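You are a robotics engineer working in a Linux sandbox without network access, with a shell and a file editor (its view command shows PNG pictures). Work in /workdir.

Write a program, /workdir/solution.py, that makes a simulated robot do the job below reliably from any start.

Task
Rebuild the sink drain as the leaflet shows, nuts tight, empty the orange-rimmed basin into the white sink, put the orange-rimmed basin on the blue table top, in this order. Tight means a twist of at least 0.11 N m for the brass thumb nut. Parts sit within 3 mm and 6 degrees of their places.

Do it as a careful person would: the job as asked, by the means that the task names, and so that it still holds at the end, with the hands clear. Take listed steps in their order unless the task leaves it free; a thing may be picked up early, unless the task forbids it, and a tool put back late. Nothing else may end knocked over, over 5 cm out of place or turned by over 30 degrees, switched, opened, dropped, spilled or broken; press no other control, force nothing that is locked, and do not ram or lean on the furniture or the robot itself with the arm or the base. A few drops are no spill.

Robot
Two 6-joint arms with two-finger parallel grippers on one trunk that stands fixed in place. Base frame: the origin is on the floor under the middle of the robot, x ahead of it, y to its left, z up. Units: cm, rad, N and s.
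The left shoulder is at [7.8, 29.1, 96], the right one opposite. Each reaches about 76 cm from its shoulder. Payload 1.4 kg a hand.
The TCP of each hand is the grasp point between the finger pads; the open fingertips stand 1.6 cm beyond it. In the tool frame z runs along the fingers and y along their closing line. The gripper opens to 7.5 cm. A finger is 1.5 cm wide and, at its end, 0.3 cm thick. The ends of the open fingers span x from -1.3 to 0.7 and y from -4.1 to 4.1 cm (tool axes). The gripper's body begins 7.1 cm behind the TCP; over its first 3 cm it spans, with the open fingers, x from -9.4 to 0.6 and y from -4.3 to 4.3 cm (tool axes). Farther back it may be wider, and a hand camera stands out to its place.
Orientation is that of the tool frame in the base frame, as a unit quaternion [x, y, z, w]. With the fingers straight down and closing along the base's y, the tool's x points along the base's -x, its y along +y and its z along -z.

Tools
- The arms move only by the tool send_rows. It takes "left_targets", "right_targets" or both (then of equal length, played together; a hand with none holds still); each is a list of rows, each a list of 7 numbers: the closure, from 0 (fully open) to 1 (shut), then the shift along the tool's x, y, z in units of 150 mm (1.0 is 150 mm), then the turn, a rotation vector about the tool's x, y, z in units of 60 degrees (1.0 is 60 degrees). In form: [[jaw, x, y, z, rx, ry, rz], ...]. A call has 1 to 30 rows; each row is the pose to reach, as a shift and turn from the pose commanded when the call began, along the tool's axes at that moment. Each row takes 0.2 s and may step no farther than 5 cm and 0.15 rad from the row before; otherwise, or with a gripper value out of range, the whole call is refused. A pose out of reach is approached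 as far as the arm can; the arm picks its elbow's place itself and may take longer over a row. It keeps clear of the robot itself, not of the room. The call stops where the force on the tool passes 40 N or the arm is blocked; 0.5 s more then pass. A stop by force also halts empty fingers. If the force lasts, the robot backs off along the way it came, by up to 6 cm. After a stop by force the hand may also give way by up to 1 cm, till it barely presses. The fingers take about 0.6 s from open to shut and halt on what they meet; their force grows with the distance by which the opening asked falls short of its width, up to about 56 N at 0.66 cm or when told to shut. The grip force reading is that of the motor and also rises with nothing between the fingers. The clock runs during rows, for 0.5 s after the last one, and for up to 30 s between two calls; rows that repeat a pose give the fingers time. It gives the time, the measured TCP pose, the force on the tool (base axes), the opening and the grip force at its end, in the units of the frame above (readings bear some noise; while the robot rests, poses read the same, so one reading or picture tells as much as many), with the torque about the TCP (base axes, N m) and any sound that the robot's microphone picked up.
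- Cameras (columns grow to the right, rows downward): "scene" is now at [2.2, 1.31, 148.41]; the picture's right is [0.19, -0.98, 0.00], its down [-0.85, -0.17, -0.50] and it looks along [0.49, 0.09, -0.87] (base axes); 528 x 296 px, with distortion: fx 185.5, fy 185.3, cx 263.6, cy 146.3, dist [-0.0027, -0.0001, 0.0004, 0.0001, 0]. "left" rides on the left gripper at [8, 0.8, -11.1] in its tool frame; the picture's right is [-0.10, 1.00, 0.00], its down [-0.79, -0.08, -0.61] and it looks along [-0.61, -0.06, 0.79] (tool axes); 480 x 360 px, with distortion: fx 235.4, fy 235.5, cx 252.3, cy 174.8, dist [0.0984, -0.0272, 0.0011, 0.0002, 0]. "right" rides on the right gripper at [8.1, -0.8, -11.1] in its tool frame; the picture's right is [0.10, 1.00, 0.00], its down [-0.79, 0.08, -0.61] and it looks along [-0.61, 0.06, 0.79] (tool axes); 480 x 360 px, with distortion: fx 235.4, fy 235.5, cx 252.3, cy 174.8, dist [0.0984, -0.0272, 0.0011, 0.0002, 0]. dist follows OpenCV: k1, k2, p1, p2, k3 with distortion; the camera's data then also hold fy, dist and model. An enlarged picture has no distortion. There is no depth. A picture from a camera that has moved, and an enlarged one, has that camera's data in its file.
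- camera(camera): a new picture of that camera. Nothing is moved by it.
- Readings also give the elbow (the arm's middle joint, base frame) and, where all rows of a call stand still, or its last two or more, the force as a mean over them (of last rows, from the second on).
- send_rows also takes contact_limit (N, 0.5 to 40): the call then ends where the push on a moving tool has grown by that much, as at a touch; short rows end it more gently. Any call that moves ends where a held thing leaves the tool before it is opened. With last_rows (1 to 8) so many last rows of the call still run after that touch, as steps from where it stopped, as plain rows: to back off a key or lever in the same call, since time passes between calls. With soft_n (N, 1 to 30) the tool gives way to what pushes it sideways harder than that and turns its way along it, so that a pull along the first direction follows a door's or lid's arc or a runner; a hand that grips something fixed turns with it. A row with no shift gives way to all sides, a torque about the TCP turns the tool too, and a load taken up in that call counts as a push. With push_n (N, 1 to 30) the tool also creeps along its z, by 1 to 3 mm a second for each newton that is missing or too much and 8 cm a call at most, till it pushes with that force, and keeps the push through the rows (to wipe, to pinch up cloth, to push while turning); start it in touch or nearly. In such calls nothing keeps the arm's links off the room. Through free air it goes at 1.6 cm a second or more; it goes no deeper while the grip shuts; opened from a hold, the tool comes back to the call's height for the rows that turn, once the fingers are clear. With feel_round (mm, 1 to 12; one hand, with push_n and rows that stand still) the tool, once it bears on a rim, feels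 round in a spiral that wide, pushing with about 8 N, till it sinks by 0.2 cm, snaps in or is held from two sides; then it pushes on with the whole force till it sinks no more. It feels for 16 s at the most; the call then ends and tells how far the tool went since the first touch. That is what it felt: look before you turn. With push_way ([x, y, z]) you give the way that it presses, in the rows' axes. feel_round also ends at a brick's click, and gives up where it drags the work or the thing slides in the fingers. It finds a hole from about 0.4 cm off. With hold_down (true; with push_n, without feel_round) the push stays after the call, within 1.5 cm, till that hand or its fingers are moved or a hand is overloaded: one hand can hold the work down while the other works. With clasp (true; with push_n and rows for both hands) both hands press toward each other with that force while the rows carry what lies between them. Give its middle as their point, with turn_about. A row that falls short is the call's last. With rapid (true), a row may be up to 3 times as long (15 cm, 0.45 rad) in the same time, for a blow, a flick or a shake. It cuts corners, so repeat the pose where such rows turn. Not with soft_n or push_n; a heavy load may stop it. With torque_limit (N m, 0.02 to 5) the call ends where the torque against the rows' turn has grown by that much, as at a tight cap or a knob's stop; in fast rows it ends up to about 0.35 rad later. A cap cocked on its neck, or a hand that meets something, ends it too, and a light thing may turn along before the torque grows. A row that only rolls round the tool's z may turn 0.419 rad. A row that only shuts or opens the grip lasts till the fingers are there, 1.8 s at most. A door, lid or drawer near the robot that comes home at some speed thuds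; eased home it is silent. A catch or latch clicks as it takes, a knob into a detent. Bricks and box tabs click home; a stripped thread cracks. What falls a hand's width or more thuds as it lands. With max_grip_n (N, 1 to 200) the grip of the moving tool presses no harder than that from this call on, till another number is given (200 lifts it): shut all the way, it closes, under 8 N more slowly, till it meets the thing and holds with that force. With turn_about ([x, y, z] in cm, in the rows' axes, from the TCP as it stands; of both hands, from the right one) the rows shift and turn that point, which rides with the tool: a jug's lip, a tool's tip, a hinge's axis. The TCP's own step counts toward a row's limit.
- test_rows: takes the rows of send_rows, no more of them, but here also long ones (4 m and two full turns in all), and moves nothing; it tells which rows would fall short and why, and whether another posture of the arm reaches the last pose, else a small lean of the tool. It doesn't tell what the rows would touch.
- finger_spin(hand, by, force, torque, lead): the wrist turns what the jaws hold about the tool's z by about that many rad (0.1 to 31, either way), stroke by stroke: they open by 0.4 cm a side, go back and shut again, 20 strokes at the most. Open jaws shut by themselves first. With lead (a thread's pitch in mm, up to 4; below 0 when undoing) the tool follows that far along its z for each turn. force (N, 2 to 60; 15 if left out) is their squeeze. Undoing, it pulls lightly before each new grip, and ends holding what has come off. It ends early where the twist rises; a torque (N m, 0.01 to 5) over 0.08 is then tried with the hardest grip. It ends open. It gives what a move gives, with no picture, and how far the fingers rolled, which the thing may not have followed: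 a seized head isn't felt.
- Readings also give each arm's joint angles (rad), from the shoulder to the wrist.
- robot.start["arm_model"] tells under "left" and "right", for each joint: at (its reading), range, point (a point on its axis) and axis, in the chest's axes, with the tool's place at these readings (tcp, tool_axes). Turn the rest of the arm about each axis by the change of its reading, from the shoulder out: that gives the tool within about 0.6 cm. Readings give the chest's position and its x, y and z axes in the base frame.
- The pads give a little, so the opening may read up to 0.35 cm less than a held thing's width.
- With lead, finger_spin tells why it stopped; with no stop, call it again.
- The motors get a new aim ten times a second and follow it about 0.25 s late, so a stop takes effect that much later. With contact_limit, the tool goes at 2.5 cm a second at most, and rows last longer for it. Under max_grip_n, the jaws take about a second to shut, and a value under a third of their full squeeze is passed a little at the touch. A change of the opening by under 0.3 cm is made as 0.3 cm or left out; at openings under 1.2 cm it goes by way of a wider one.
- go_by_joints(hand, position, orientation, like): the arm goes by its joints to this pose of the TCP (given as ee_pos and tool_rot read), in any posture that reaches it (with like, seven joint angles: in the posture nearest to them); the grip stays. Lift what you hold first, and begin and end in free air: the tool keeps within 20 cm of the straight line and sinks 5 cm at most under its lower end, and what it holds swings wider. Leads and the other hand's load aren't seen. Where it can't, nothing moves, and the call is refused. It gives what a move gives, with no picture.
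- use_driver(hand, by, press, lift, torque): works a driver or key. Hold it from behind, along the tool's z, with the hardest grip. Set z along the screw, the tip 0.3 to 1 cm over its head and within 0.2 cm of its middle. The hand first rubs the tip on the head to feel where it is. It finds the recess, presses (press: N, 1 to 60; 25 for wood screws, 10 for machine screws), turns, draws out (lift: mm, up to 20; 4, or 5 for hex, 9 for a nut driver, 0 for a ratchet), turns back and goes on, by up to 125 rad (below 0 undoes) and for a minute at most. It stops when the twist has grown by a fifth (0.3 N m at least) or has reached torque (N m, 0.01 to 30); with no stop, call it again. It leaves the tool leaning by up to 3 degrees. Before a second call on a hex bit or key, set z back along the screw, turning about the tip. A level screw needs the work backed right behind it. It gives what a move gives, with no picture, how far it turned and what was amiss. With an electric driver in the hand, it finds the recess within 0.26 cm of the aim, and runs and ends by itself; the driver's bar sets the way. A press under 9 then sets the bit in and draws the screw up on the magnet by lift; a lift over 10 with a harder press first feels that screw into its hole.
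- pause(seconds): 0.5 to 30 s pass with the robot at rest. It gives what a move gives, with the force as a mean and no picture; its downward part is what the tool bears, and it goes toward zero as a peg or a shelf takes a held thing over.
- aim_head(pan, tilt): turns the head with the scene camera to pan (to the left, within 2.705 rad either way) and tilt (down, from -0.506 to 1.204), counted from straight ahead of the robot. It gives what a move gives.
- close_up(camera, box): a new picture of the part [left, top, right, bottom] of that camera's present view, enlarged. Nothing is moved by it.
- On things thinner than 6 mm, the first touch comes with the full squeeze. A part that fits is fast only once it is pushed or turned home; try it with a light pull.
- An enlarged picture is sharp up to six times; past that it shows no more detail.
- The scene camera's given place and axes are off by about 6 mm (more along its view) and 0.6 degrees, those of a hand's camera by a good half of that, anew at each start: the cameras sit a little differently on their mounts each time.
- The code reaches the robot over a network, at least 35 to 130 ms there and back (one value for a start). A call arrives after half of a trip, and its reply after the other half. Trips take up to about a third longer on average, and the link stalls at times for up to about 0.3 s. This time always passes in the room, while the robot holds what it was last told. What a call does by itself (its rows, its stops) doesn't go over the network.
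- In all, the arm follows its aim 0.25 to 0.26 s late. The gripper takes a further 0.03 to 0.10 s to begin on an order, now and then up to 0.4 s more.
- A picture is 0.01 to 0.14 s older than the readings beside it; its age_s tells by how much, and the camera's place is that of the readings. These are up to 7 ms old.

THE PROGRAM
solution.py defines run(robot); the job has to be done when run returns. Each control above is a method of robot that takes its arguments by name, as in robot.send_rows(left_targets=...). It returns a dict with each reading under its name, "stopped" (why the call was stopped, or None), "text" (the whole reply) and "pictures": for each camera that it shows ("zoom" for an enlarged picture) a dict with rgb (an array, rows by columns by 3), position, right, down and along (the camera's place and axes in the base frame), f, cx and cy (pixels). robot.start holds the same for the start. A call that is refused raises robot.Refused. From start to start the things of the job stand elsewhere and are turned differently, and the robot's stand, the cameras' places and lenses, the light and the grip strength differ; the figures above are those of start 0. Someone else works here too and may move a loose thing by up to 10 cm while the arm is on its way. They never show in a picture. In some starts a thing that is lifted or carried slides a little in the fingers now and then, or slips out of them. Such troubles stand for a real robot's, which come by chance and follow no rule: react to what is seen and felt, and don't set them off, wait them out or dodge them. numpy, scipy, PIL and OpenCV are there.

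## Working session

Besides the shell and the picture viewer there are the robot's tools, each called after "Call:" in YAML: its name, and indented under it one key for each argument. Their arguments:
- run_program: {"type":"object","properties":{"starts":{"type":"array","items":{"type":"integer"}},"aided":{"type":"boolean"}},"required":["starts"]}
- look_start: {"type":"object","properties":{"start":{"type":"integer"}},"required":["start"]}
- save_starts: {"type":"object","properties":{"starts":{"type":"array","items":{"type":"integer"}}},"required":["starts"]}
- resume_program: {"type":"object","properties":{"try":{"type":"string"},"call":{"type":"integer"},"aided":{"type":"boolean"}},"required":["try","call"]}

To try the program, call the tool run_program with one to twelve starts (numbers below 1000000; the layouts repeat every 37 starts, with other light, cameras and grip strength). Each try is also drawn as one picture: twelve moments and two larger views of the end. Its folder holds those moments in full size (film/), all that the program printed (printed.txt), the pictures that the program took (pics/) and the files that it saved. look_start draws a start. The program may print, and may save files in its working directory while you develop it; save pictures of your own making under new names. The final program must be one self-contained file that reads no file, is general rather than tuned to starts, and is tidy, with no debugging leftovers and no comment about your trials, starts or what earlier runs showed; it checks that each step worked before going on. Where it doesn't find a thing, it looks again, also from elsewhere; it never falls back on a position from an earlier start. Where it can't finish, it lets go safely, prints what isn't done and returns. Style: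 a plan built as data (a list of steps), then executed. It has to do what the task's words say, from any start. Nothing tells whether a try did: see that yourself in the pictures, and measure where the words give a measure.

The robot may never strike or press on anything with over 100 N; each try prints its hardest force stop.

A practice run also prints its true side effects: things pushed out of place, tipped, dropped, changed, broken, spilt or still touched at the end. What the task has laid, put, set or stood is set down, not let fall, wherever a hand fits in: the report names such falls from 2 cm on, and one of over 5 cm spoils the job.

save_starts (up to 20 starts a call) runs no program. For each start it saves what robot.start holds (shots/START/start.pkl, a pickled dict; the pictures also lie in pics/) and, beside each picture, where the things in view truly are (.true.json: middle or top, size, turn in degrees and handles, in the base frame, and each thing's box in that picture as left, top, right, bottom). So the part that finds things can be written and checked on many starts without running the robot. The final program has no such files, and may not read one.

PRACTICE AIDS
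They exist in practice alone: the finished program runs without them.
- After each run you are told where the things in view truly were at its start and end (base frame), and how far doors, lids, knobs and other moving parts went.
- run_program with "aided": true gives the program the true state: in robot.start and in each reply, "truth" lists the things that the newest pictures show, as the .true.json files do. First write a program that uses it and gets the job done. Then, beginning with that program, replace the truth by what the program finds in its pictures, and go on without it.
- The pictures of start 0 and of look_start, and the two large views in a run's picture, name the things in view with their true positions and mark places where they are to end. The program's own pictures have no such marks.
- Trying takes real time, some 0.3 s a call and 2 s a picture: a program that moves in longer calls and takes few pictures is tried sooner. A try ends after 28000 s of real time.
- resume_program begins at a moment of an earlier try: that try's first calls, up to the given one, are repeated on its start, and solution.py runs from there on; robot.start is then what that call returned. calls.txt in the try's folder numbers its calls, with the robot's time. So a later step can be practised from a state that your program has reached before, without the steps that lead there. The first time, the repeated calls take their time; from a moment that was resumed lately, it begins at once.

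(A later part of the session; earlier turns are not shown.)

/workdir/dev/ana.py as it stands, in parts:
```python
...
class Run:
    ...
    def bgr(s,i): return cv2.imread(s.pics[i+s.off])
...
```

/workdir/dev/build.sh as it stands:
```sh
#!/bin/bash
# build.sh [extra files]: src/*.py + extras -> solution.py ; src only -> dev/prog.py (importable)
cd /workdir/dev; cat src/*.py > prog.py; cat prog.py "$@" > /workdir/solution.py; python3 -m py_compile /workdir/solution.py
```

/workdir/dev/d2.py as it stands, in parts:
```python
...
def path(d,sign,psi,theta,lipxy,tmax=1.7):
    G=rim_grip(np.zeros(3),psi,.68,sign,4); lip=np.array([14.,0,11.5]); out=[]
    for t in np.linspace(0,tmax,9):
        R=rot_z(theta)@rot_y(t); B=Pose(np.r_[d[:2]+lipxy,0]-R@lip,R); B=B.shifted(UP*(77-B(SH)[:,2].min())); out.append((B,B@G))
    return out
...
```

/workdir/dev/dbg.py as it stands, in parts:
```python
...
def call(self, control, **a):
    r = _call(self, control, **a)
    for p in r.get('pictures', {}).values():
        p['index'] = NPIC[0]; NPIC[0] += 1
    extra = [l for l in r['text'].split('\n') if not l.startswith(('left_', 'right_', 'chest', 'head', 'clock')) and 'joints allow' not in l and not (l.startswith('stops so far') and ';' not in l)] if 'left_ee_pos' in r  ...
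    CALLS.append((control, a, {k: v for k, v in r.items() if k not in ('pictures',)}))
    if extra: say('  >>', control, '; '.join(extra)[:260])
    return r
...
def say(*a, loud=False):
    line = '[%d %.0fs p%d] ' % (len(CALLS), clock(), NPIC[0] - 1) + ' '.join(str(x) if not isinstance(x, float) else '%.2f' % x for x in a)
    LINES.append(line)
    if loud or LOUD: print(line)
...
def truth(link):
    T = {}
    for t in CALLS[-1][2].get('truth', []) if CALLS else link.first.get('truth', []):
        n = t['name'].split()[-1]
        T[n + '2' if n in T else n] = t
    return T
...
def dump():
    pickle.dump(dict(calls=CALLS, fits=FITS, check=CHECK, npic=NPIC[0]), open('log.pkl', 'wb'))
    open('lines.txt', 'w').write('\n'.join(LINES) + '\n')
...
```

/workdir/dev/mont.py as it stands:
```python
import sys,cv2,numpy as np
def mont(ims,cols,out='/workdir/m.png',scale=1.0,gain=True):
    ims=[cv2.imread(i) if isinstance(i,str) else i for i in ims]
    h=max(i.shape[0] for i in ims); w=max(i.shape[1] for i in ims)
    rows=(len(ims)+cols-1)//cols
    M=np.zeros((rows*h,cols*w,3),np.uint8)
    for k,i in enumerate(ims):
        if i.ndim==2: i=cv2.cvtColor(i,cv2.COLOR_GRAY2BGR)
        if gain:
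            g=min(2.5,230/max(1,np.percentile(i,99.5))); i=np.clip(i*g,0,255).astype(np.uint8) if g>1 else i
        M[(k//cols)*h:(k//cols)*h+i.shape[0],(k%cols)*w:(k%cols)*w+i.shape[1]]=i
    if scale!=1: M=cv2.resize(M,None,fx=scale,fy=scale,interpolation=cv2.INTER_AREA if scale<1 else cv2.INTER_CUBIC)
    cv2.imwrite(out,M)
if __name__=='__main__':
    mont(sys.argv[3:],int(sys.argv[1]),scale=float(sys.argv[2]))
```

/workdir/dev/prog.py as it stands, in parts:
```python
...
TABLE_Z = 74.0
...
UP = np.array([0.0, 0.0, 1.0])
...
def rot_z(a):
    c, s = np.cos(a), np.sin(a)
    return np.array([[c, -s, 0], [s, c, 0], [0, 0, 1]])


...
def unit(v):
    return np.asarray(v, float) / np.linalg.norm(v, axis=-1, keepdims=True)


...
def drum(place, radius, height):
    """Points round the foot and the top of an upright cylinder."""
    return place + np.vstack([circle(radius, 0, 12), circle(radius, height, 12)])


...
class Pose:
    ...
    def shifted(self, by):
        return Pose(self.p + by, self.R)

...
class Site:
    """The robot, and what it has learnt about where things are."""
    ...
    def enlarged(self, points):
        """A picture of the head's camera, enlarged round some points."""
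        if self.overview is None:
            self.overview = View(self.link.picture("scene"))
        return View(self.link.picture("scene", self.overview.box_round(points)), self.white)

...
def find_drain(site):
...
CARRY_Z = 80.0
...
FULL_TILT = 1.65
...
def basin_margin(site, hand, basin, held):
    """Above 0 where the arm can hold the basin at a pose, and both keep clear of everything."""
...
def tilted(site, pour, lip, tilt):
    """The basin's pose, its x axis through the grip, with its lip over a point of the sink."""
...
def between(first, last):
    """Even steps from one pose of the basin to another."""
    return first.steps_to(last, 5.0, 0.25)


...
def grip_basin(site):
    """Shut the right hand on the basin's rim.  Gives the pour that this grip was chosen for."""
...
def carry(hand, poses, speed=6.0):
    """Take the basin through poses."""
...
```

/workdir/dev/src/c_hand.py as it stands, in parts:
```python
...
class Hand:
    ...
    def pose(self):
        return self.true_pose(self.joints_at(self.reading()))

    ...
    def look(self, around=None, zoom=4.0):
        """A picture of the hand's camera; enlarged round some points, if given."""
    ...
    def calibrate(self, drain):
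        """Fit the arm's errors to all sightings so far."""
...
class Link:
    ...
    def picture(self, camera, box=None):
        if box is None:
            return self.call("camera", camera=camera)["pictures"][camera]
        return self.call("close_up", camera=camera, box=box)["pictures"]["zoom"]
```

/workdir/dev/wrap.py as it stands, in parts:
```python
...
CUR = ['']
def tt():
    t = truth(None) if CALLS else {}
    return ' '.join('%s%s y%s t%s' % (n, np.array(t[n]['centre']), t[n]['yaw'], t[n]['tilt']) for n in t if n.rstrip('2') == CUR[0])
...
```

View /workdir/m.png

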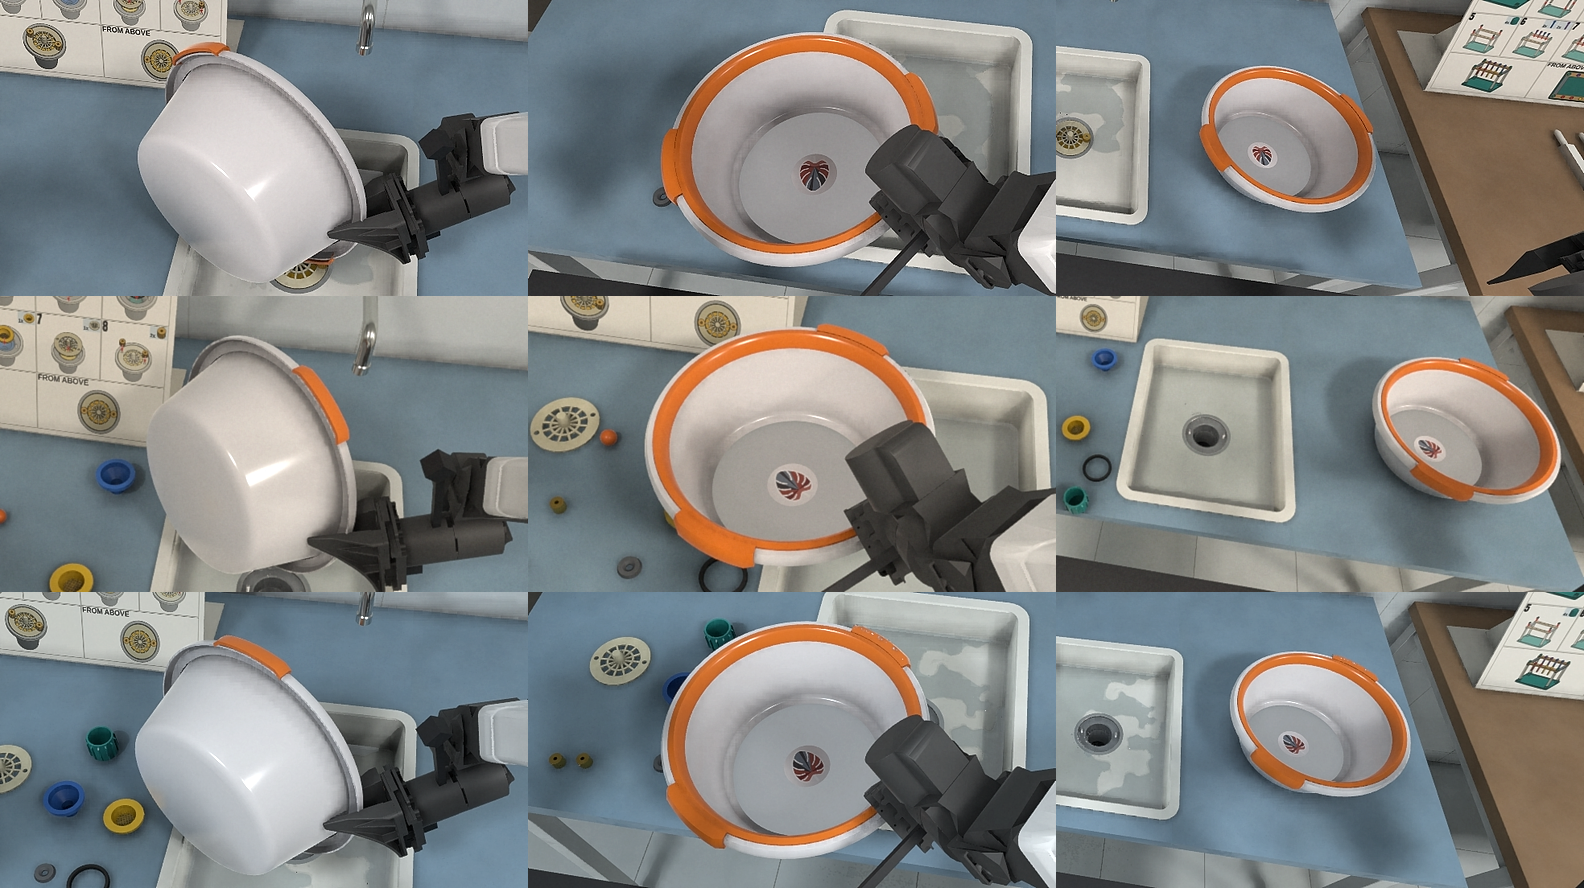

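```bash
cd /workdir && ls runs/031_start12/film runs/031_start11/film runs/031_start9/film runs/031_start2/film; grep -v "fit#" runs/031_start12/lines.txt | grep bear | awk '{print $1,$2,$(NF)}' | tr '\n' ';'; grep -v "fit#" runs/031_start11/lines.txt | grep bear | awk '{print $1,$2,$(NF)}' | tr '\n' ';'
```

```text
runs/031_start11/film:
00_0s.png
01_10s.png
02_28s.png
03_39s.png
04_57s.png
05_69s.png
06_87s.png
07_99s.png
08_117s.png
09_131s.png
10_155s.png
11_168s.png

runs/031_start12/film:
00_0s.png
01_17s.png
02_30s.png
03_51s.png
04_68s.png
05_79s.png
06_98s.png
07_110s.png
08_130s.png
09_155s.png
10_173s.png
11_200s.png

runs/031_start2/film:
00_0s.png
01_18s.png
02_30s.png
03_49s.png
04_60s.png
05_78s.png
06_89s.png
07_108s.png
08_119s.png
09_142s.png
10_159s.png
11_183s.png

runs/031_start9/film:
00_0s.png
01_11s.png
02_26s.png
03_39s.png
04_55s.png
05_67s.png
06_86s.png
07_98s.png
08_111s.png
09_124s.png
10_139s.png
11_150s.png
[38 72s t1;[39 73s t0;[40 74s t1;[41 76s t3;[42 77s t2;[43 78s t1;[44 79s t1;[46 81s t2;[47 83s t1;[48 85s t2;[49 86s t1;[50 88s t2;[51 90s t1;[52 91s t1;[53 93s t1;[54 94s t1;[55 96s t1;[56 98s t1;[58 100s t10;[59 101s t21;[60 103s t29;[61 104s t38;[62 105s t44;[63 106s t45;[64 107s t46;[65 108s t47;[66 109s t48;[67 110s t49;[68 111s t50;[69 112s t51;[70 113s t52;[71 114s t52;[72 115s t53;[73 116s t54;[74 117s t55;[75 118s t56;[76 119s t57;[77 120s t57;[78 121s t58;[79 122s t59;[80 123s t60;[81 124s t61;[82 125s t62;[83 126s t63;[84 127s t64;[85 128s t64;[86 129s t65;[87 130s t66;[88 131s t67;[89 132s t68;[90 134s t69;[91 134s t69;[92 136s t70;[93 136s t71;[94 138s t72;[95 138s t73;[96 140s t74;[97 140s t75;[98 142s t76;[99 142s t76;[100 144s t77;[101 144s t78;[102 146s t79;[103 147s t80;[104 148s t81;[105 149s t82;[106 150s t85;[107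 151s t93;[110 156s t81;[111 158s t67;[112 159s t54;[113 161s t40;[114 162s t27;[115 163s t13;[116 165s t1;[118 167s t2;[119 168s t1;[120 170s t2;[121 172s t2;[122 173s t1;[123 175s t2;[124 176s t2;[125 178s t2;[126 180s t2;[127 181s t1;[128 183s t2;[130 185s t1;[131 186s t1;[132 188s t1;[133 189s t1;[36 66s t0;[37 67s t1;[38 69s t2;[39 70s t3;[40 71s t5;[41 72s t3;[42 74s t1;[44 75s t0;[45 77s t1;[46 79s t1;[47 80s t1;[48 82s t1;[49 84s t2;[50 85s t4;[51 87s t5;[52 88s t5;[53 90s t4;[54 92s t4;[56 94s t11;[57 95s t22;[58 96s t30;[59 98s t39;[60 99s t45;[61 100s t47;[62 101s t49;[63 102s t51;[64 103s t53;[65 104s t55;[66 105s t58;[67 106s t59;[68 107s t61;[69 108s t63;[70 109s t65;[71 110s t68;[72 111s t69;[73 112s t72;[74 113s t74;[75 114s t76;[76 115s t78;[77 116s t80;[78 117s t82;[79 119s t86;[80 120s t94;[83 126s t82;[84 127s t68;[85 129s t55;[86 130s t41;[87 131s t27;[88 133s t14;[89 134s t0;[91 136s t1;[92 138s t1;[93 139s t1;[94 141s t1;[95 142s t1;[96 144s t1;[97 146s t1;[98 147s t0;[99 149s t2;[100 150s t2;[101 152s t2;[103 154s t2;[104 155s t2;[105 156s t1;[106 157s t1;
```

Call:
save_starts:
  starts: [48,85,122,159,196,233,270]

```text
shots/48: start.pkl, pics/000_scene.true.json, pics/000_right.true.json, pics/000_left.true.json
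shots/85: start.pkl, pics/000_scene.true.json, pics/000_right.true.json, pics/000_left.true.json
shots/122: start.pkl, pics/000_scene.true.json, pics/000_right.true.json, pics/000_left.true.json
shots/159: start.pkl, pics/000_scene.true.json, pics/000_right.true.json, pics/000_left.true.json
shots/196: start.pkl, pics/000_scene.true.json, pics/000_right.true.json, pics/000_left.true.json
shots/233: start.pkl, pics/000_scene.true.json, pics/000_right.true.json, pics/000_left.true.json
shots/270: start.pkl, pics/000_scene.true.json, pics/000_right.true.json, pics/000_left.true.json
```

```bash
cd /workdir && python3 - <<'E'
import pickle,json
for s in (11,48,85,122,159,196,233,270):
    d=pickle.load(open(f'shots/{s}/start.pkl','rb'))
    t=json.load(open(f'shots/{s}/pics/000_scene.true.json'))
    t=t if isinstance(t,list) else t.get('things',t)
    print(s,d['left_ee_pos'],d['pictures']['scene']['position'],d['pictures']['scene']['f'],[(x['name'][-6:],x.get('centre')) for x in t if 'basin' in x['name'] or 'top' in x['name'] or 'cup' in x['name']])
print([x for x in t if 'basin' in x['name']])
E
```

```text
11 [25.96, 46.25, 100.84] [  1.92   1.32 148.16] 241.7 [('ap cup', [32.4, 35.2, 76.0]), (' basin', [52.9, -44.6, 79.8]), ('le top', None)]
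48 [29.58, 15.66, 101.19] [  1.84   0.76 148.01] 233.4 [('ap cup', [32.4, 35.2, 76.0]), (' basin', [52.9, -44.6, 79.8]), ('le top', None)]
85 [25.94, 46.23, 100.8] [  1.93   1.45 148.2 ] 232.0 [('ap cup', [32.4, 35.2, 76.0]), (' basin', [52.9, -44.6, 79.8]), ('le top', None)]
122 [25.95, 46.19, 100.8] [  2.03   0.68 148.17] 245.3 [('ap cup', [32.4, 35.2, 76.0]), (' basin', [52.9, -44.6, 79.8]), ('le top', None)]
159 [30.79, 13.08, 101.19] [  1.96   1.47 148.22] 217.3 [('ap cup', [32.4, 35.2, 76.0]), (' basin', [52.9, -44.6, 79.8]), ('le top', None)]
196 [25.93, 46.21, 100.83] [  1.84   0.89 148.02] 201.1 [('ap cup', [32.4, 35.2, 76.0]), (' basin', [52.9, -44.6, 79.8]), ('le top', None)]
233 [29.87, 15.08, 101.21] [  1.95   1.27 148.18] 199.8 [('ap cup', [32.4, 35.2, 76.0]), (' basin', [52.9, -44.6, 79.8]), ('le top', None)]
270 [30.22, 13.98, 101.25] [  2.23   1.07 148.4 ] 188.2 [('ap cup', [32.4, 35.2, 76.0]), (' basin', [52.9, -44.6, 79.8]), ('le top', None)]
[{'name': 'orange-rimmed basin', 'centre': [52.9, -44.6, 79.8], 'size': [32.0, 30.7, 11.6], 'yaw': 176.0, 'tilt': 0, 'foot_top_z': [74.0, 85.6], 'handles': [[68.4, -45.8, 85.0], [37.4, -43.4, 85.0]], 'box': [357, 106, 433, 170]}]
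```

```bash
cd /workdir/dev && cat > s2.py <<'E'
STOP = {241.7: 0.0, 233.4: 0.85, 232.0: 0.95, 245.3: 1.05, 217.3: 1.15, 201.1: 1.25, 199.8: 1.4, 188.2: 1.65}
def run(robot):
    f = robot.start['pictures']['scene']['f']; stop = STOP[min(STOP, key=lambda k: abs(k - f))]
    try:
        site = Site(robot); CUR[0] = 'basin'
        find_drain(site); calibrate(site, 'right')
        hand = site.hands['right']; left = site.hands['left']
        pour, lip = grip_basin(site)
        lifted = site.basin.shifted(UP * (CARRY_Z - TABLE_Z))
        carry(hand, [site.basin.shifted(UP * height) for height in (0.7, 1.4, 2.1, 2.8, 3.6, 4.6)] + [lifted], 3.0)
        carry(hand, between(lifted, tilted(site, pour, lip, 0.0)))
        say('load', site.link.call('pause', seconds=2.0)['right_force'], loud=True)
        for tilt in np.r_[0.2, 0.4, 0.55, 0.7, np.arange(0.8, 1.45, 0.05), 1.5, FULL_TILT]:
            if tilt > stop + 1e-6: break
            carry(hand, [tilted(site, pour, lip, tilt)], 4.0)
            if tilt > 0.75 and stop > 1.2:
                hand.look(); site.enlarged(drum(site.drain, 20.0, 10.0))
        site.link.call('pause', seconds=3.0)
        hand.look(); site.enlarged(drum(site.drain, 25.0, 10.0)); site.link.picture('scene')
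        say('stop', stop, tt(), site.link.last['right_force'], loud=True)
    except Exception:
        say(traceback.format_exc()[-900:], loud=True)
    finally: dump()
E
./build.sh dbg.py wrap.py s2.py
```

```text
(no output)
```

Call:
run_program:
  starts: [11,48,85,122,159,196,233,270]
  aided: true

```text
start 11: the program ran to its end; ended at 97 s after 58 calls; force stops 0; side effects: utility basin is still touched; picture: runs/033_start11/film.png
truly, at the start (base frame, cm): teal trap cup middle [32.4, 35.2, 76.0], turned -114.0 degrees; orange float ball middle [21.4, 16.0, 75.1], turned 162.0 degrees; black seal ring middle [50.1, 42.0, 74.4], turned -57.0 degrees; blue dip funnel middle [27.3, 15.7, 75.7], turned 178.0 degrees; yellow hair sieve middle [43.0, 12.0, 74.7], turned 175.0 degrees; cream drain grate middle [49.3, 21.6, 75.1], turned -87.0 degrees; brass thumb nut middle [23.1, 32.2, 74.7], turned 64.0 degrees; brass thumb nut middle [33.9, 19.5, 74.7], turned -109.0 degrees; orange-rimmed basin middle [52.9, -44.6, 79.8], turned 176.0 degrees; blue table top top [52.9, -10.0, 74.0], turned -90.0 degrees; grey ball rest middle [25.9, 23.0, 74.2], turned -90.0 degrees
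truly, at the end (base frame, cm): teal trap cup middle [32.4, 35.2, 76.0], turned -114.0 degrees; orange float ball middle [21.4, 16.0, 75.1], turned 162.0 degrees; black seal ring middle [50.1, 42.0, 74.4], turned -57.0 degrees; blue dip funnel middle [27.3, 15.7, 75.7], turned 178.0 degrees; yellow hair sieve middle [43.0, 12.0, 74.7], turned 175.0 degrees; cream drain grate middle [49.3, 21.6, 75.1], turned -87.0 degrees; brass thumb nut middle [23.1, 32.2, 74.7], turned 64.0 degrees; brass thumb nut middle [33.9, 19.5, 74.7], turned -109.0 degrees; orange-rimmed basin middle [36.6, 5.1, 84.2], turned -180.0 degrees; blue table top top [52.9, -10.0, 74.0], turned -90.0 degrees; grey ball rest middle [25.9, 23.0, 74.2], turned -90.0 degrees
[54 93s p14] load [-0.6, 0.0, -5.5]
[58 96s p17] stop 0.00 basin[36.6  5.1 84.2] y-180.0 t4 [0.2, -0.3, -7.1]

start 48: the program ran to its end; ended at 103 s after 64 calls; force stops 0; side effects: utility basin tipped; utility basin is still touched; picture: runs/033_start48/film.png
truly, at the start (base frame, cm): teal trap cup middle [32.4, 35.2, 76.0], turned -114.0 degrees; orange float ball middle [21.4, 16.0, 75.1], turned 162.0 degrees; black seal ring middle [50.1, 42.0, 74.4], turned -57.0 degrees; blue dip funnel middle [27.3, 15.7, 75.7], turned 178.0 degrees; yellow hair sieve middle [43.0, 12.0, 74.7], turned 175.0 degrees; cream drain grate middle [49.3, 21.6, 75.1], turned -87.0 degrees; brass thumb nut middle [23.1, 32.2, 74.7], turned 64.0 degrees; brass thumb nut middle [33.9, 19.5, 74.7], turned -109.0 degrees; orange-rimmed basin middle [52.9, -44.6, 79.8], turned 176.0 degrees; blue table top top [52.9, -10.0, 74.0], turned -90.0 degrees; grey ball rest middle [25.9, 23.0, 74.2], turned -90.0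 degrees
truly, at the end (base frame, cm): teal trap cup middle [32.4, 35.2, 76.0], turned -114.0 degrees; orange float ball middle [21.4, 16.0, 75.1], turned 162.0 degrees; black seal ring middle [50.1, 42.0, 74.4], turned -57.0 degrees; blue dip funnel middle [27.3, 15.7, 75.7], turned 178.0 degrees; yellow hair sieve middle [43.0, 12.0, 74.7], turned 175.0 degrees; cream drain grate middle [49.3, 21.6, 75.1], turned -87.0 degrees; brass thumb nut middle [23.1, 32.2, 74.7], turned 64.0 degrees; brass thumb nut middle [33.9, 19.5, 74.7], turned -109.0 degrees; orange-rimmed basin middle [37.8, 4.3, 87.9], turned -171.0 degrees; blue table top top [52.9, -10.0, 74.0], turned -90.0 degrees; grey ball rest middle [25.9, 23.0, 74.2], turned -90.0 degrees
[54 91s p14] load [-0.4, -0.3, -6.0]
[64 102s p17] stop 0.85 basin[37.8  4.3 87.9] y-171.0 t47 [-0.6, -0.9, -6.7]

start 85: the program ran to its end; ended at 105 s after 66 calls; force stops 0; side effects: utility basin tipped; spilled 15 ml or g; utility basin is still touched; something was spilt; picture: runs/033_start85/film.png
truly, at the start (base frame, cm): teal trap cup middle [32.4, 35.2, 76.0], turned -114.0 degrees; orange float ball middle [21.4, 16.0, 75.1], turned 162.0 degrees; black seal ring middle [50.1, 42.0, 74.4], turned -57.0 degrees; blue dip funnel middle [27.3, 15.7, 75.7], turned 178.0 degrees; yellow hair sieve middle [43.0, 12.0, 74.7], turned 175.0 degrees; cream drain grate middle [49.3, 21.6, 75.1], turned -87.0 degrees; brass thumb nut middle [23.1, 32.2, 74.7], turned 64.0 degrees; brass thumb nut middle [33.9, 19.5, 74.7], turned -109.0 degrees; orange-rimmed basin middle [52.9, -44.6, 79.8], turned 176.0 degrees; blue table top top [52.9, -10.0, 74.0], turned -90.0 degrees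; grey ball rest middle [25.9, 23.0, 74.2], turned -90.0 degrees
truly, at the end (base frame, cm): teal trap cup middle [32.4, 35.2, 76.0], turned -114.0 degrees; orange float ball middle [21.4, 16.0, 75.1], turned 162.0 degrees; black seal ring middle [50.1, 42.0, 74.4], turned -57.0 degrees; blue dip funnel middle [27.3, 15.7, 75.7], turned 178.0 degrees; yellow hair sieve middle [43.0, 12.0, 74.7], turned 175.0 degrees; cream drain grate middle [49.3, 21.6, 75.1], turned -87.0 degrees; brass thumb nut middle [23.1, 32.2, 74.7], turned 64.0 degrees; brass thumb nut middle [33.9, 19.5, 74.7], turned -109.0 degrees; orange-rimmed basin middle [38.2, 3.9, 88.1], turned -167.0 degrees; blue table top top [52.9, -10.0, 74.0], turned -90.0 degrees; grey ball rest middle [25.9, 23.0, 74.2], turned -90.0 degrees
[54 91s p14] load [-0.1, -1.9, -6.1]
[66 105s p17] stop 0.95 basin[38.2  3.9 88.1] y-167.0 t53 [-0.6, 1.0, -5.6]

start 122: the program ran to its end; ended at 109 s after 68 calls; force stops 0; side effects: utility basin tipped; spilled 111 ml or g; utility basin is still touched; something was spilt; picture: runs/033_start122/film.png
truly, at the start (base frame, cm): teal trap cup middle [32.4, 35.2, 76.0], turned -114.0 degrees; orange float ball middle [21.4, 16.0, 75.1], turned 162.0 degrees; black seal ring middle [50.1, 42.0, 74.4], turned -57.0 degrees; blue dip funnel middle [27.3, 15.7, 75.7], turned 178.0 degrees; yellow hair sieve middle [43.0, 12.0, 74.7], turned 175.0 degrees; cream drain grate middle [49.3, 21.6, 75.1], turned -87.0 degrees; brass thumb nut middle [23.1, 32.2, 74.7], turned 64.0 degrees; brass thumb nut middle [33.9, 19.5, 74.7], turned -109.0 degrees; orange-rimmed basin middle [52.9, -44.6, 79.8], turned 176.0 degrees; blue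 table top top [52.9, -10.0, 74.0], turned -90.0 degrees; grey ball rest middle [25.9, 23.0, 74.2], turned -90.0 degrees
truly, at the end (base frame, cm): teal trap cup middle [32.4, 35.2, 76.0], turned -114.0 degrees; orange float ball middle [21.4, 16.0, 75.1], turned 162.0 degrees; black seal ring middle [50.1, 42.0, 74.4], turned -57.0 degrees; blue dip funnel middle [27.3, 15.7, 75.7], turned 178.0 degrees; yellow hair sieve middle [43.0, 12.0, 74.7], turned 175.0 degrees; cream drain grate middle [49.3, 21.6, 75.1], turned -87.0 degrees; brass thumb nut middle [23.1, 32.2, 74.7], turned 64.0 degrees; brass thumb nut middle [33.9, 19.5, 74.7], turned -109.0 degrees; orange-rimmed basin middle [38.8, 3.4, 88.9], turned -163.0 degrees; blue table top top [52.9, -10.0, 74.0], turned -90.0 degrees; grey ball rest middle [25.9, 23.0, 74.2], turned -90.0 degrees
[54 93s p14] load [0.0, -1.7, -6.4]
[68 109s p17] stop 1.05 basin[38.8  3.4 88.9] y-163.0 t58 [-0.4, -0.4, -4.7]

start 159: the program ran to its end; ended at 110 s after 70 calls; force stops 0; side effects: utility basin tipped; spilled 179 ml or g; utility basin is still touched; something was spilt; picture: runs/033_start159/film.png
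truly, at the start (base frame, cm): teal trap cup middle [32.4, 35.2, 76.0], turned -114.0 degrees; orange float ball middle [21.4, 16.0, 75.1], turned 162.0 degrees; black seal ring middle [50.1, 42.0, 74.4], turned -57.0 degrees; blue dip funnel middle [27.3, 15.8, 75.7], turned 178.0 degrees; yellow hair sieve middle [43.0, 12.1, 74.7], turned 175.0 degrees; cream drain grate middle [49.3, 21.6, 75.1], turned -87.0 degrees; brass thumb nut middle [23.1, 32.2, 74.7], turned 64.0 degrees; brass thumb nut middle [33.9, 19.5, 74.7], turned -109.0 degrees; orange-rimmed basin middle [52.9, -44.6, 79.8], turned 176.0 degrees; blue table top top [52.9, -10.0, 74.0], turned -90.0 degrees; grey ball rest middle [25.9, 23.0, 74.2], turned -90.0 degrees
truly, at the end (base frame, cm): teal trap cup middle [32.4, 35.2, 76.0], turned -114.0 degrees; orange float ball middle [21.4, 16.0, 75.1], turned 162.0 degrees; black seal ring middle [50.1, 42.0, 74.4], turned -57.0 degrees; blue dip funnel middle [27.3, 15.8, 75.7], turned 178.0 degrees; yellow hair sieve middle [43.0, 12.1, 74.7], turned 175.0 degrees; cream drain grate middle [49.3, 21.6, 75.1], turned -87.0 degrees; brass thumb nut middle [23.1, 32.2, 74.7], turned 64.0 degrees; brass thumb nut middle [33.9, 19.5, 74.7], turned -109.0 degrees; orange-rimmed basin middle [39.5, 2.9, 89.2], turned -158.0 degrees; blue table top top [52.9, -10.0, 74.0], turned -90.0 degrees; grey ball rest middle [25.9, 23.0, 74.2], turned -90.0 degrees
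[54 92s p14] load [-0.6, -1.5, -6.2]
[70 109s p17] stop 1.15 basin[39.5  2.9 89.2] y-158.0 t64 [-1.4, 0.4, -3.8]

start 196: the program ran to its end; ended at 112 s after 92 calls; force stops 0; side effects: utility basin tipped; spilled 191 ml or g; utility basin is still touched; something was spilt; picture: runs/033_start196/film.png
truly, at the start (base frame, cm): teal trap cup middle [32.4, 35.2, 76.0], turned -114.0 degrees; orange float ball middle [21.4, 16.0, 75.1], turned 162.0 degrees; black seal ring middle [50.1, 42.0, 74.4], turned -57.0 degrees; blue dip funnel middle [27.3, 15.8, 75.7], turned 178.0 degrees; yellow hair sieve middle [43.0, 12.1, 74.7], turned 175.0 degrees; cream drain grate middle [49.3, 21.6, 75.1], turned -87.0 degrees; brass thumb nut middle [23.1, 32.2, 74.7], turned 64.0 degrees; brass thumb nut middle [33.9, 19.5, 74.7], turned -109.0 degrees; orange-rimmed basin middle [52.9, -44.6, 79.8], turned 176.0 degrees; blue table top top [52.9, -10.0, 74.0], turned -90.0 degrees; grey ball rest middle [25.9, 23.0, 74.2], turned -90.0 degrees
truly, at the end (base frame, cm): teal trap cup middle [32.4, 35.2, 76.0], turned -114.0 degrees; orange float ball middle [21.4, 16.0, 75.1], turned 162.0 degrees; black seal ring middle [50.1, 42.0, 74.4], turned -57.0 degrees; blue dip funnel middle [27.3, 15.8, 75.7], turned 178.0 degrees; yellow hair sieve middle [43.0, 12.1, 74.7], turned 175.0 degrees; cream drain grate middle [49.3, 21.6, 75.1], turned -87.0 degrees; brass thumb nut middle [23.1, 32.2, 74.7], turned 64.0 degrees; brass thumb nut middle [33.9, 19.5, 74.7], turned -109.0 degrees; orange-rimmed basin middle [40.0, 2.2, 88.9], turned -153.0 degrees; blue table top top [52.9, -10.0, 74.0], turned -90.0 degrees; grey ball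 rest middle [25.9, 23.0, 74.2], turned -90.0 degrees
[54 92s p14] load [-0.3, -0.9, -6.8]
[92 112s p37] stop 1.25 basin[40.   2.2 88.9] y-153.0 t70 [0.1, 0.6, -2.8]

start 233: the program ran to its end; ended at 122 s after 101 calls; force stops 0; side effects: utility basin tipped; spilled 171 ml or g; utility basin is still touched; something was spilt; picture: runs/033_start233/film.png
truly, at the start (base frame, cm): teal trap cup middle [32.4, 35.2, 76.0], turned -114.0 degrees; orange float ball middle [21.4, 16.0, 75.1], turned 162.0 degrees; black seal ring middle [50.1, 42.0, 74.4], turned -57.0 degrees; blue dip funnel middle [27.3, 15.7, 75.7], turned 178.0 degrees; yellow hair sieve middle [43.0, 12.0, 74.7], turned 175.0 degrees; cream drain grate middle [49.3, 21.6, 75.1], turned -87.0 degrees; brass thumb nut middle [23.1, 32.2, 74.7], turned 64.0 degrees; brass thumb nut middle [33.9, 19.5, 74.7], turned -109.0 degrees; orange-rimmed basin middle [52.9, -44.6, 79.8], turned 176.0 degrees; blue table top top [52.9, -10.0, 74.0], turned -90.0 degrees; grey ball rest middle [25.9, 23.0, 74.2], turned -90.0 degrees
truly, at the end (base frame, cm): teal trap cup middle [32.4, 35.2, 76.0], turned -114.0 degrees; orange float ball middle [21.4, 16.0, 75.1], turned 162.0 degrees; black seal ring middle [50.1, 42.0, 74.4], turned -57.0 degrees; blue dip funnel middle [27.3, 15.7, 75.7], turned 178.0 degrees; yellow hair sieve middle [43.0, 12.0, 74.7], turned 175.0 degrees; cream drain grate middle [49.3, 21.6, 75.1], turned -87.0 degrees; brass thumb nut middle [23.1, 32.2, 74.7], turned 64.0 degrees; brass thumb nut middle [33.9, 19.5, 74.7], turned -109.0 degrees; orange-rimmed basin middle [41.3, 0.7, 88.6], turned -145.0 degrees; blue table top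 top [52.9, -10.0, 74.0], turned -90.0 degrees; grey ball rest middle [25.9, 23.0, 74.2], turned -90.0 degrees
[54 95s p14] load [-0.5, -1.2, -6.7]
[101 121s p43] stop 1.40 basin[41.3  0.7 88.6] y-145.0 t79 [-1.5, 0.4, -2.8]

start 270: the program ran to its end; ended at 119 s after 107 calls; force stops 0; side effects: utility basin tipped; spilled 163 ml or g; utility basin is still touched; something was spilt; picture: runs/033_start270/film.png
truly, at the start (base frame, cm): teal trap cup middle [32.4, 35.2, 76.0], turned -114.0 degrees; orange float ball middle [21.4, 16.0, 75.1], turned 162.0 degrees; black seal ring middle [50.1, 42.0, 74.4], turned -57.0 degrees; blue dip funnel middle [27.3, 15.7, 75.7], turned 178.0 degrees; yellow hair sieve middle [43.0, 12.0, 74.7], turned 175.0 degrees; cream drain grate middle [49.3, 21.6, 75.1], turned -87.0 degrees; brass thumb nut middle [23.1, 32.2, 74.7], turned 64.0 degrees; brass thumb nut middle [33.9, 19.5, 74.7], turned -109.0 degrees; orange-rimmed basin middle [52.9, -44.6, 79.8], turned 176.0 degrees; blue table top top [52.9, -10.0, 74.0], turned -90.0 degrees; grey ball rest middle [25.9, 23.0, 74.2], turned -90.0 degrees
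truly, at the end (base frame, cm): teal trap cup middle [32.4, 35.2, 76.0], turned -114.0 degrees; orange float ball middle [21.4, 16.0, 75.1], turned 162.0 degrees; black seal ring middle [50.1, 42.0, 74.4], turned -57.0 degrees; blue dip funnel middle [27.3, 15.7, 75.7], turned 178.0 degrees; yellow hair sieve middle [43.0, 12.0, 74.7], turned 175.0 degrees; cream drain grate middle [49.3, 21.6, 75.1], turned -87.0 degrees; brass thumb nut middle [23.1, 32.2, 74.7], turned 64.0 degrees; brass thumb nut middle [33.9, 19.5, 74.7], turned -109.0 degrees; orange-rimmed basin middle [43.9, -1.9, 88.7], turned -132.0 degrees; blue table top top [52.9, -10.0, 74.0], turned -90.0 degrees; grey ball rest middle [25.9, 23.0, 74.2], turned -90.0 degrees
[54 92s p14] load [-0.3, -0.3, -5.6]
[107 119s p47] stop 1.65 basin[43.9 -1.9 88.7] y-132.0 t92 [0.1, 0.6, -2.5]
```

```bash
cd /workdir/dev && cat > /tmp/a.py <<'E'
import sys; sys.path.insert(0,'/workdir/dev')
from ana import *
ims=[]
R=Run('33.270')
for i in (17,19,21,23,25,27,18,20,22,24,26,28): ims.append(R.bgr(i))
mont(ims,3,scale=1.0)
E
python3 /tmp/a.py
```

```text
(no output)
```

View /workdir/m.png

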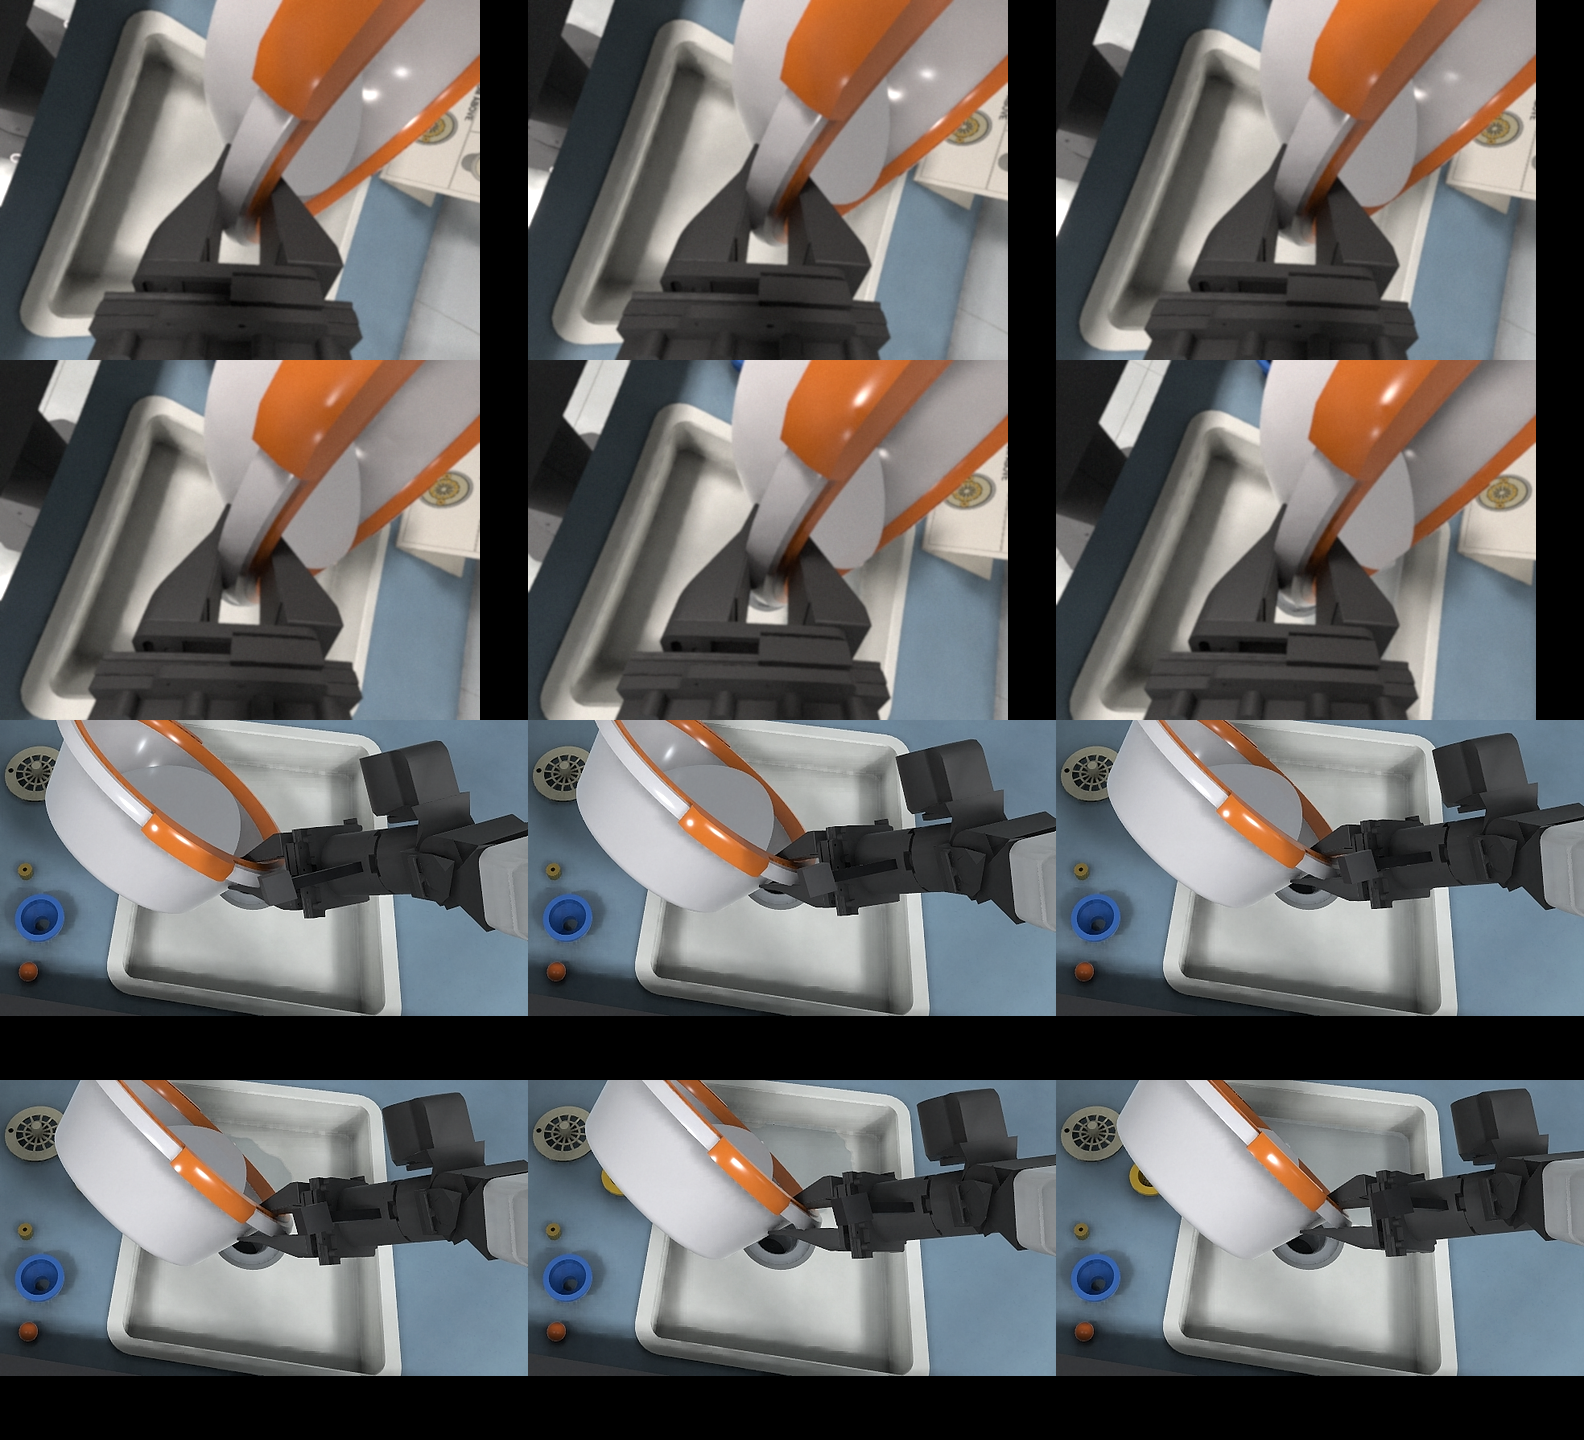

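```bash
cd /workdir/dev && cat > /tmp/a.py <<'E'
import sys; sys.path.insert(0,'/workdir/dev')
from ana import *
ims=[]
R=Run('33.270')
for i in (28,30,32,34,36,38,40,42,46): ims.append(R.bgr(i))
for r,i in (('33.85',16),('33.122',16),('33.159',16)): ims.append(Run(r).bgr(i))
mont(ims,3,scale=1.0)
E
python3 /tmp/a.py; grep bear ../runs/033_start270/lines.txt | awk '{print $1,$2,$3,$(NF)}' | tr '\n' ';'
```

```text
[36 65s p14] t1;[37 66s p14] t0;[38 67s p14] t2;[39 68s p14] t3;[40 70s p14] t2;[41 71s p14] t1;[42 72s p14] t0;[43 74s p14] t1;[44 75s p14] t1;[45 77s p14] t1;[46 78s p14] t0;[47 80s p14] t1;[48 81s p14] t1;[49 83s p14] t1;[50 84s p14] t2;[51 86s p14] t2;[52 88s p14] t1;[53 89s p14] t1;[55 93s p14] t10;[56 95s p14] t20;[57 96s p14] t29;[58 98s p14] t37;[59 99s p14] t43;[62 100s p16] t46;[65 101s p18] t49;[68 102s p20] t52;[71 103s p22] t55;[74 104s p24] t58;[77 106s p26] t61;[80 107s p28] t64;[83 108s p30] t67;[86 109s p32] t70;[89 110s p34] t73;[92 111s p36] t76;[95 112s p38] t79;[98 114s p40] t84;[101 115s p42] t92;
```

View /workdir/m.png

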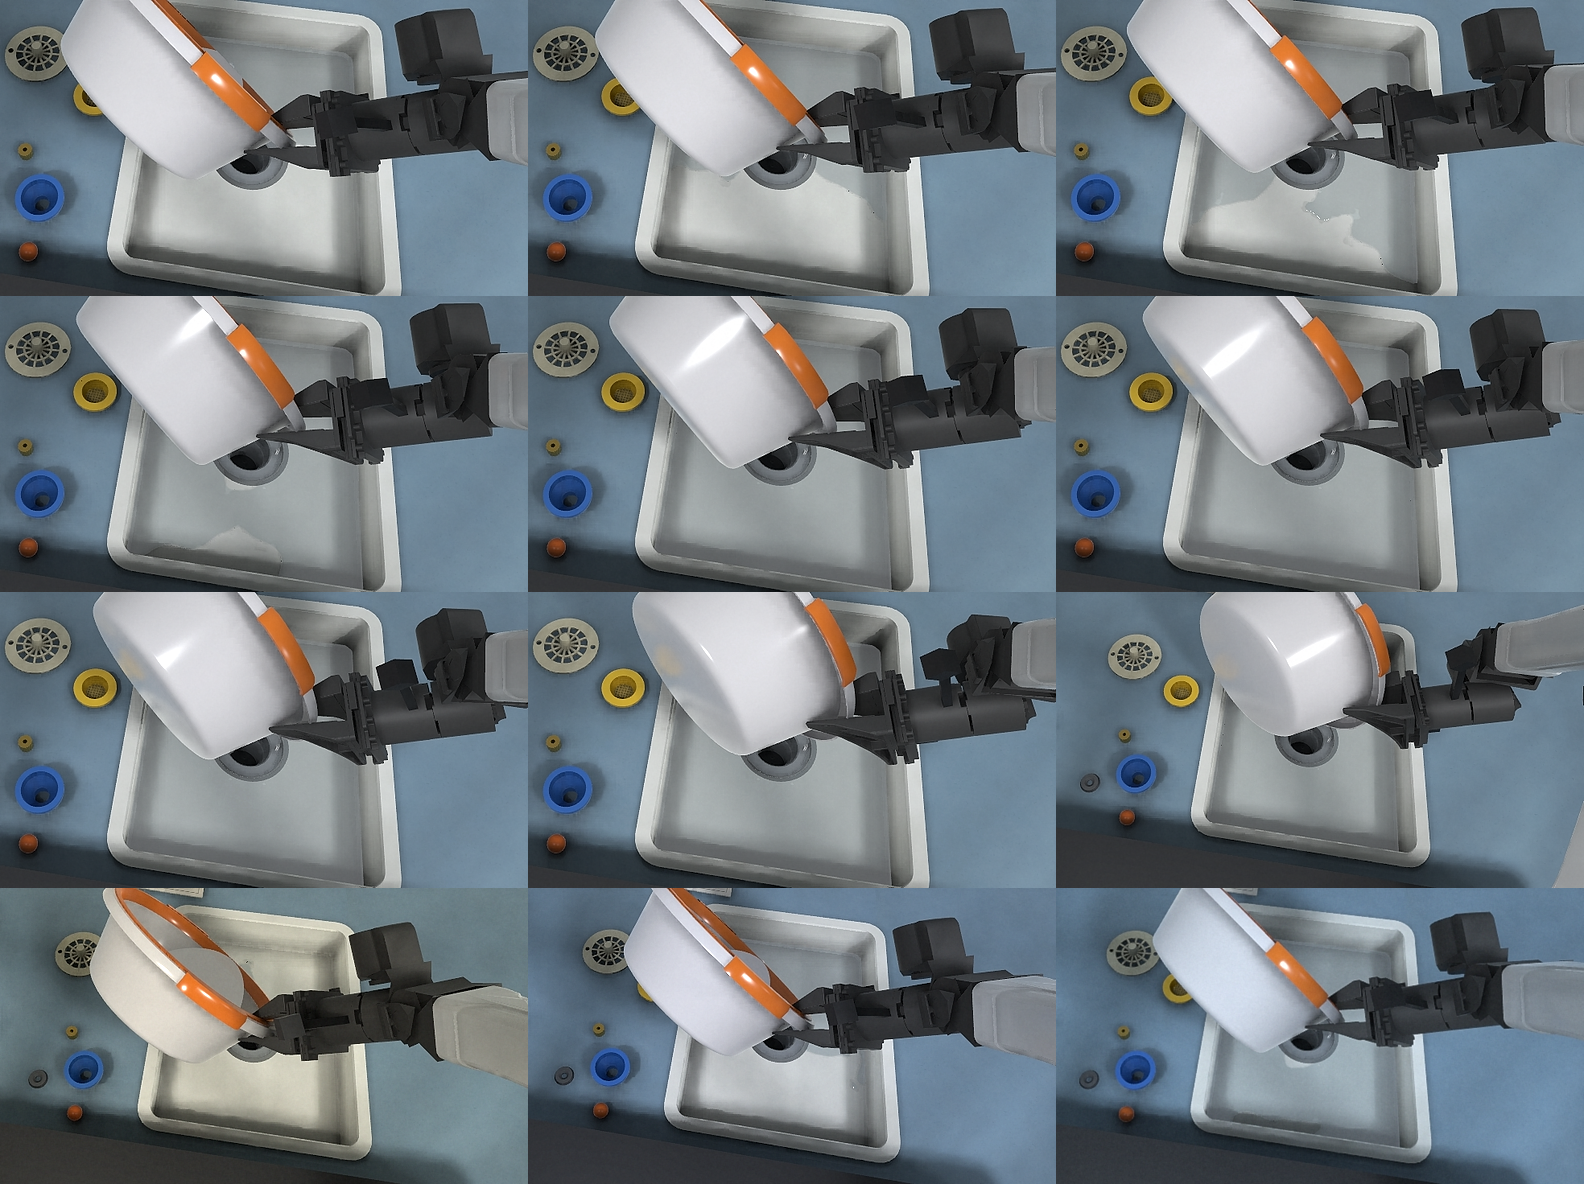

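```bash
cd /workdir/dev && cat > s2.py <<'E'
OPT = {241.7: (0, .035), 233.4: (1.5, .035), 232.0: (3, .035), 245.3: (4.5, .035), 217.3: (1.5, .015), 201.1: (3, .1), 199.8: (-1.5, .035), 188.2: (None, .1)}
def truelip(site):
    t = truth(None); b = t['basin']; d = np.array(t['top']['top'][:2] if 'top' in t['top'] else t['top']['centre'][:2]) - (11, 0)
    ax = (site.hands['right'].pose() @ site.hands['right'].held).axis; u = unit(ax[:2]); th = np.radians(b['tilt'])
    return (np.array(b['centre'][:2]) + u * (14 * np.cos(th) + 5.7 * np.sin(th)) - d).round(1), round(b['centre'][2] - 14 * np.sin(th) + 5.7 * np.cos(th), 1), b['tilt']
def run(robot):
    f = robot.start['pictures']['scene']['f']; d, step = OPT[min(OPT, key=lambda k: abs(k - f))]
    try:
        site = Site(robot); CUR[0] = 'basin'
        find_drain(site); calibrate(site, 'right')
        hand = site.hands['right']; left = site.hands['left']
        pour, lip = grip_basin(site)
        if d is not None: lip = -d * rot_z(np.radians(pour[2]))[:2, 0]
        say(d, step, pour, lip, [round(basin_margin(site, hand, tilted(site, pour, lip, t), hand.held), 2) for t in (0, .4, .8, 1.2, 1.65)], loud=True)
        lifted = site.basin.shifted(UP * (CARRY_Z - TABLE_Z))
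        carry(hand, [site.basin.shifted(UP * height) for height in (0.7, 1.4, 2.1, 2.8, 3.6, 4.6)] + [lifted], 3.0)
        carry(hand, between(lifted, tilted(site, pour, lip, 0.0)))
        L = []
        for k, tilt in enumerate(np.r_[0.2, 0.4, 0.55, 0.7, np.arange(0.8, 1.45, step), 1.5, FULL_TILT]):
            carry(hand, [tilted(site, pour, lip, tilt)], 4.0)
            if tilt > 0.9 and k % max(1, round(.1 / step)) == 0:
                hand.look(); site.enlarged(drum(site.drain, 20.0, 10.0)); L.append(truelip(site))
        site.link.call('pause', seconds=3.0)
        if d is None:
            for _ in range(4): site.link.call('pause', seconds=30.0)
        site.enlarged(drum(site.drain, 25.0, 10.0))
        say(*L[:5:2], loud=True)
    except Exception:
        say(traceback.format_exc()[-900:], loud=True)
    finally: dump()
E
./build.sh dbg.py wrap.py s2.py; python3 - <<'E'
import pickle
c=pickle.load(open('/workdir/runs/033_start270/log.pkl','rb')) if False else None
import json; print([x for x in json.load(open('/workdir/shots/11/pics/000_scene.true.json')) if 'top' in x['name']])
E
```

```text
Traceback (most recent call last):
  File "<stdin>", line 3, in <module>
TypeError: string indices must be integers, not 'str'
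```

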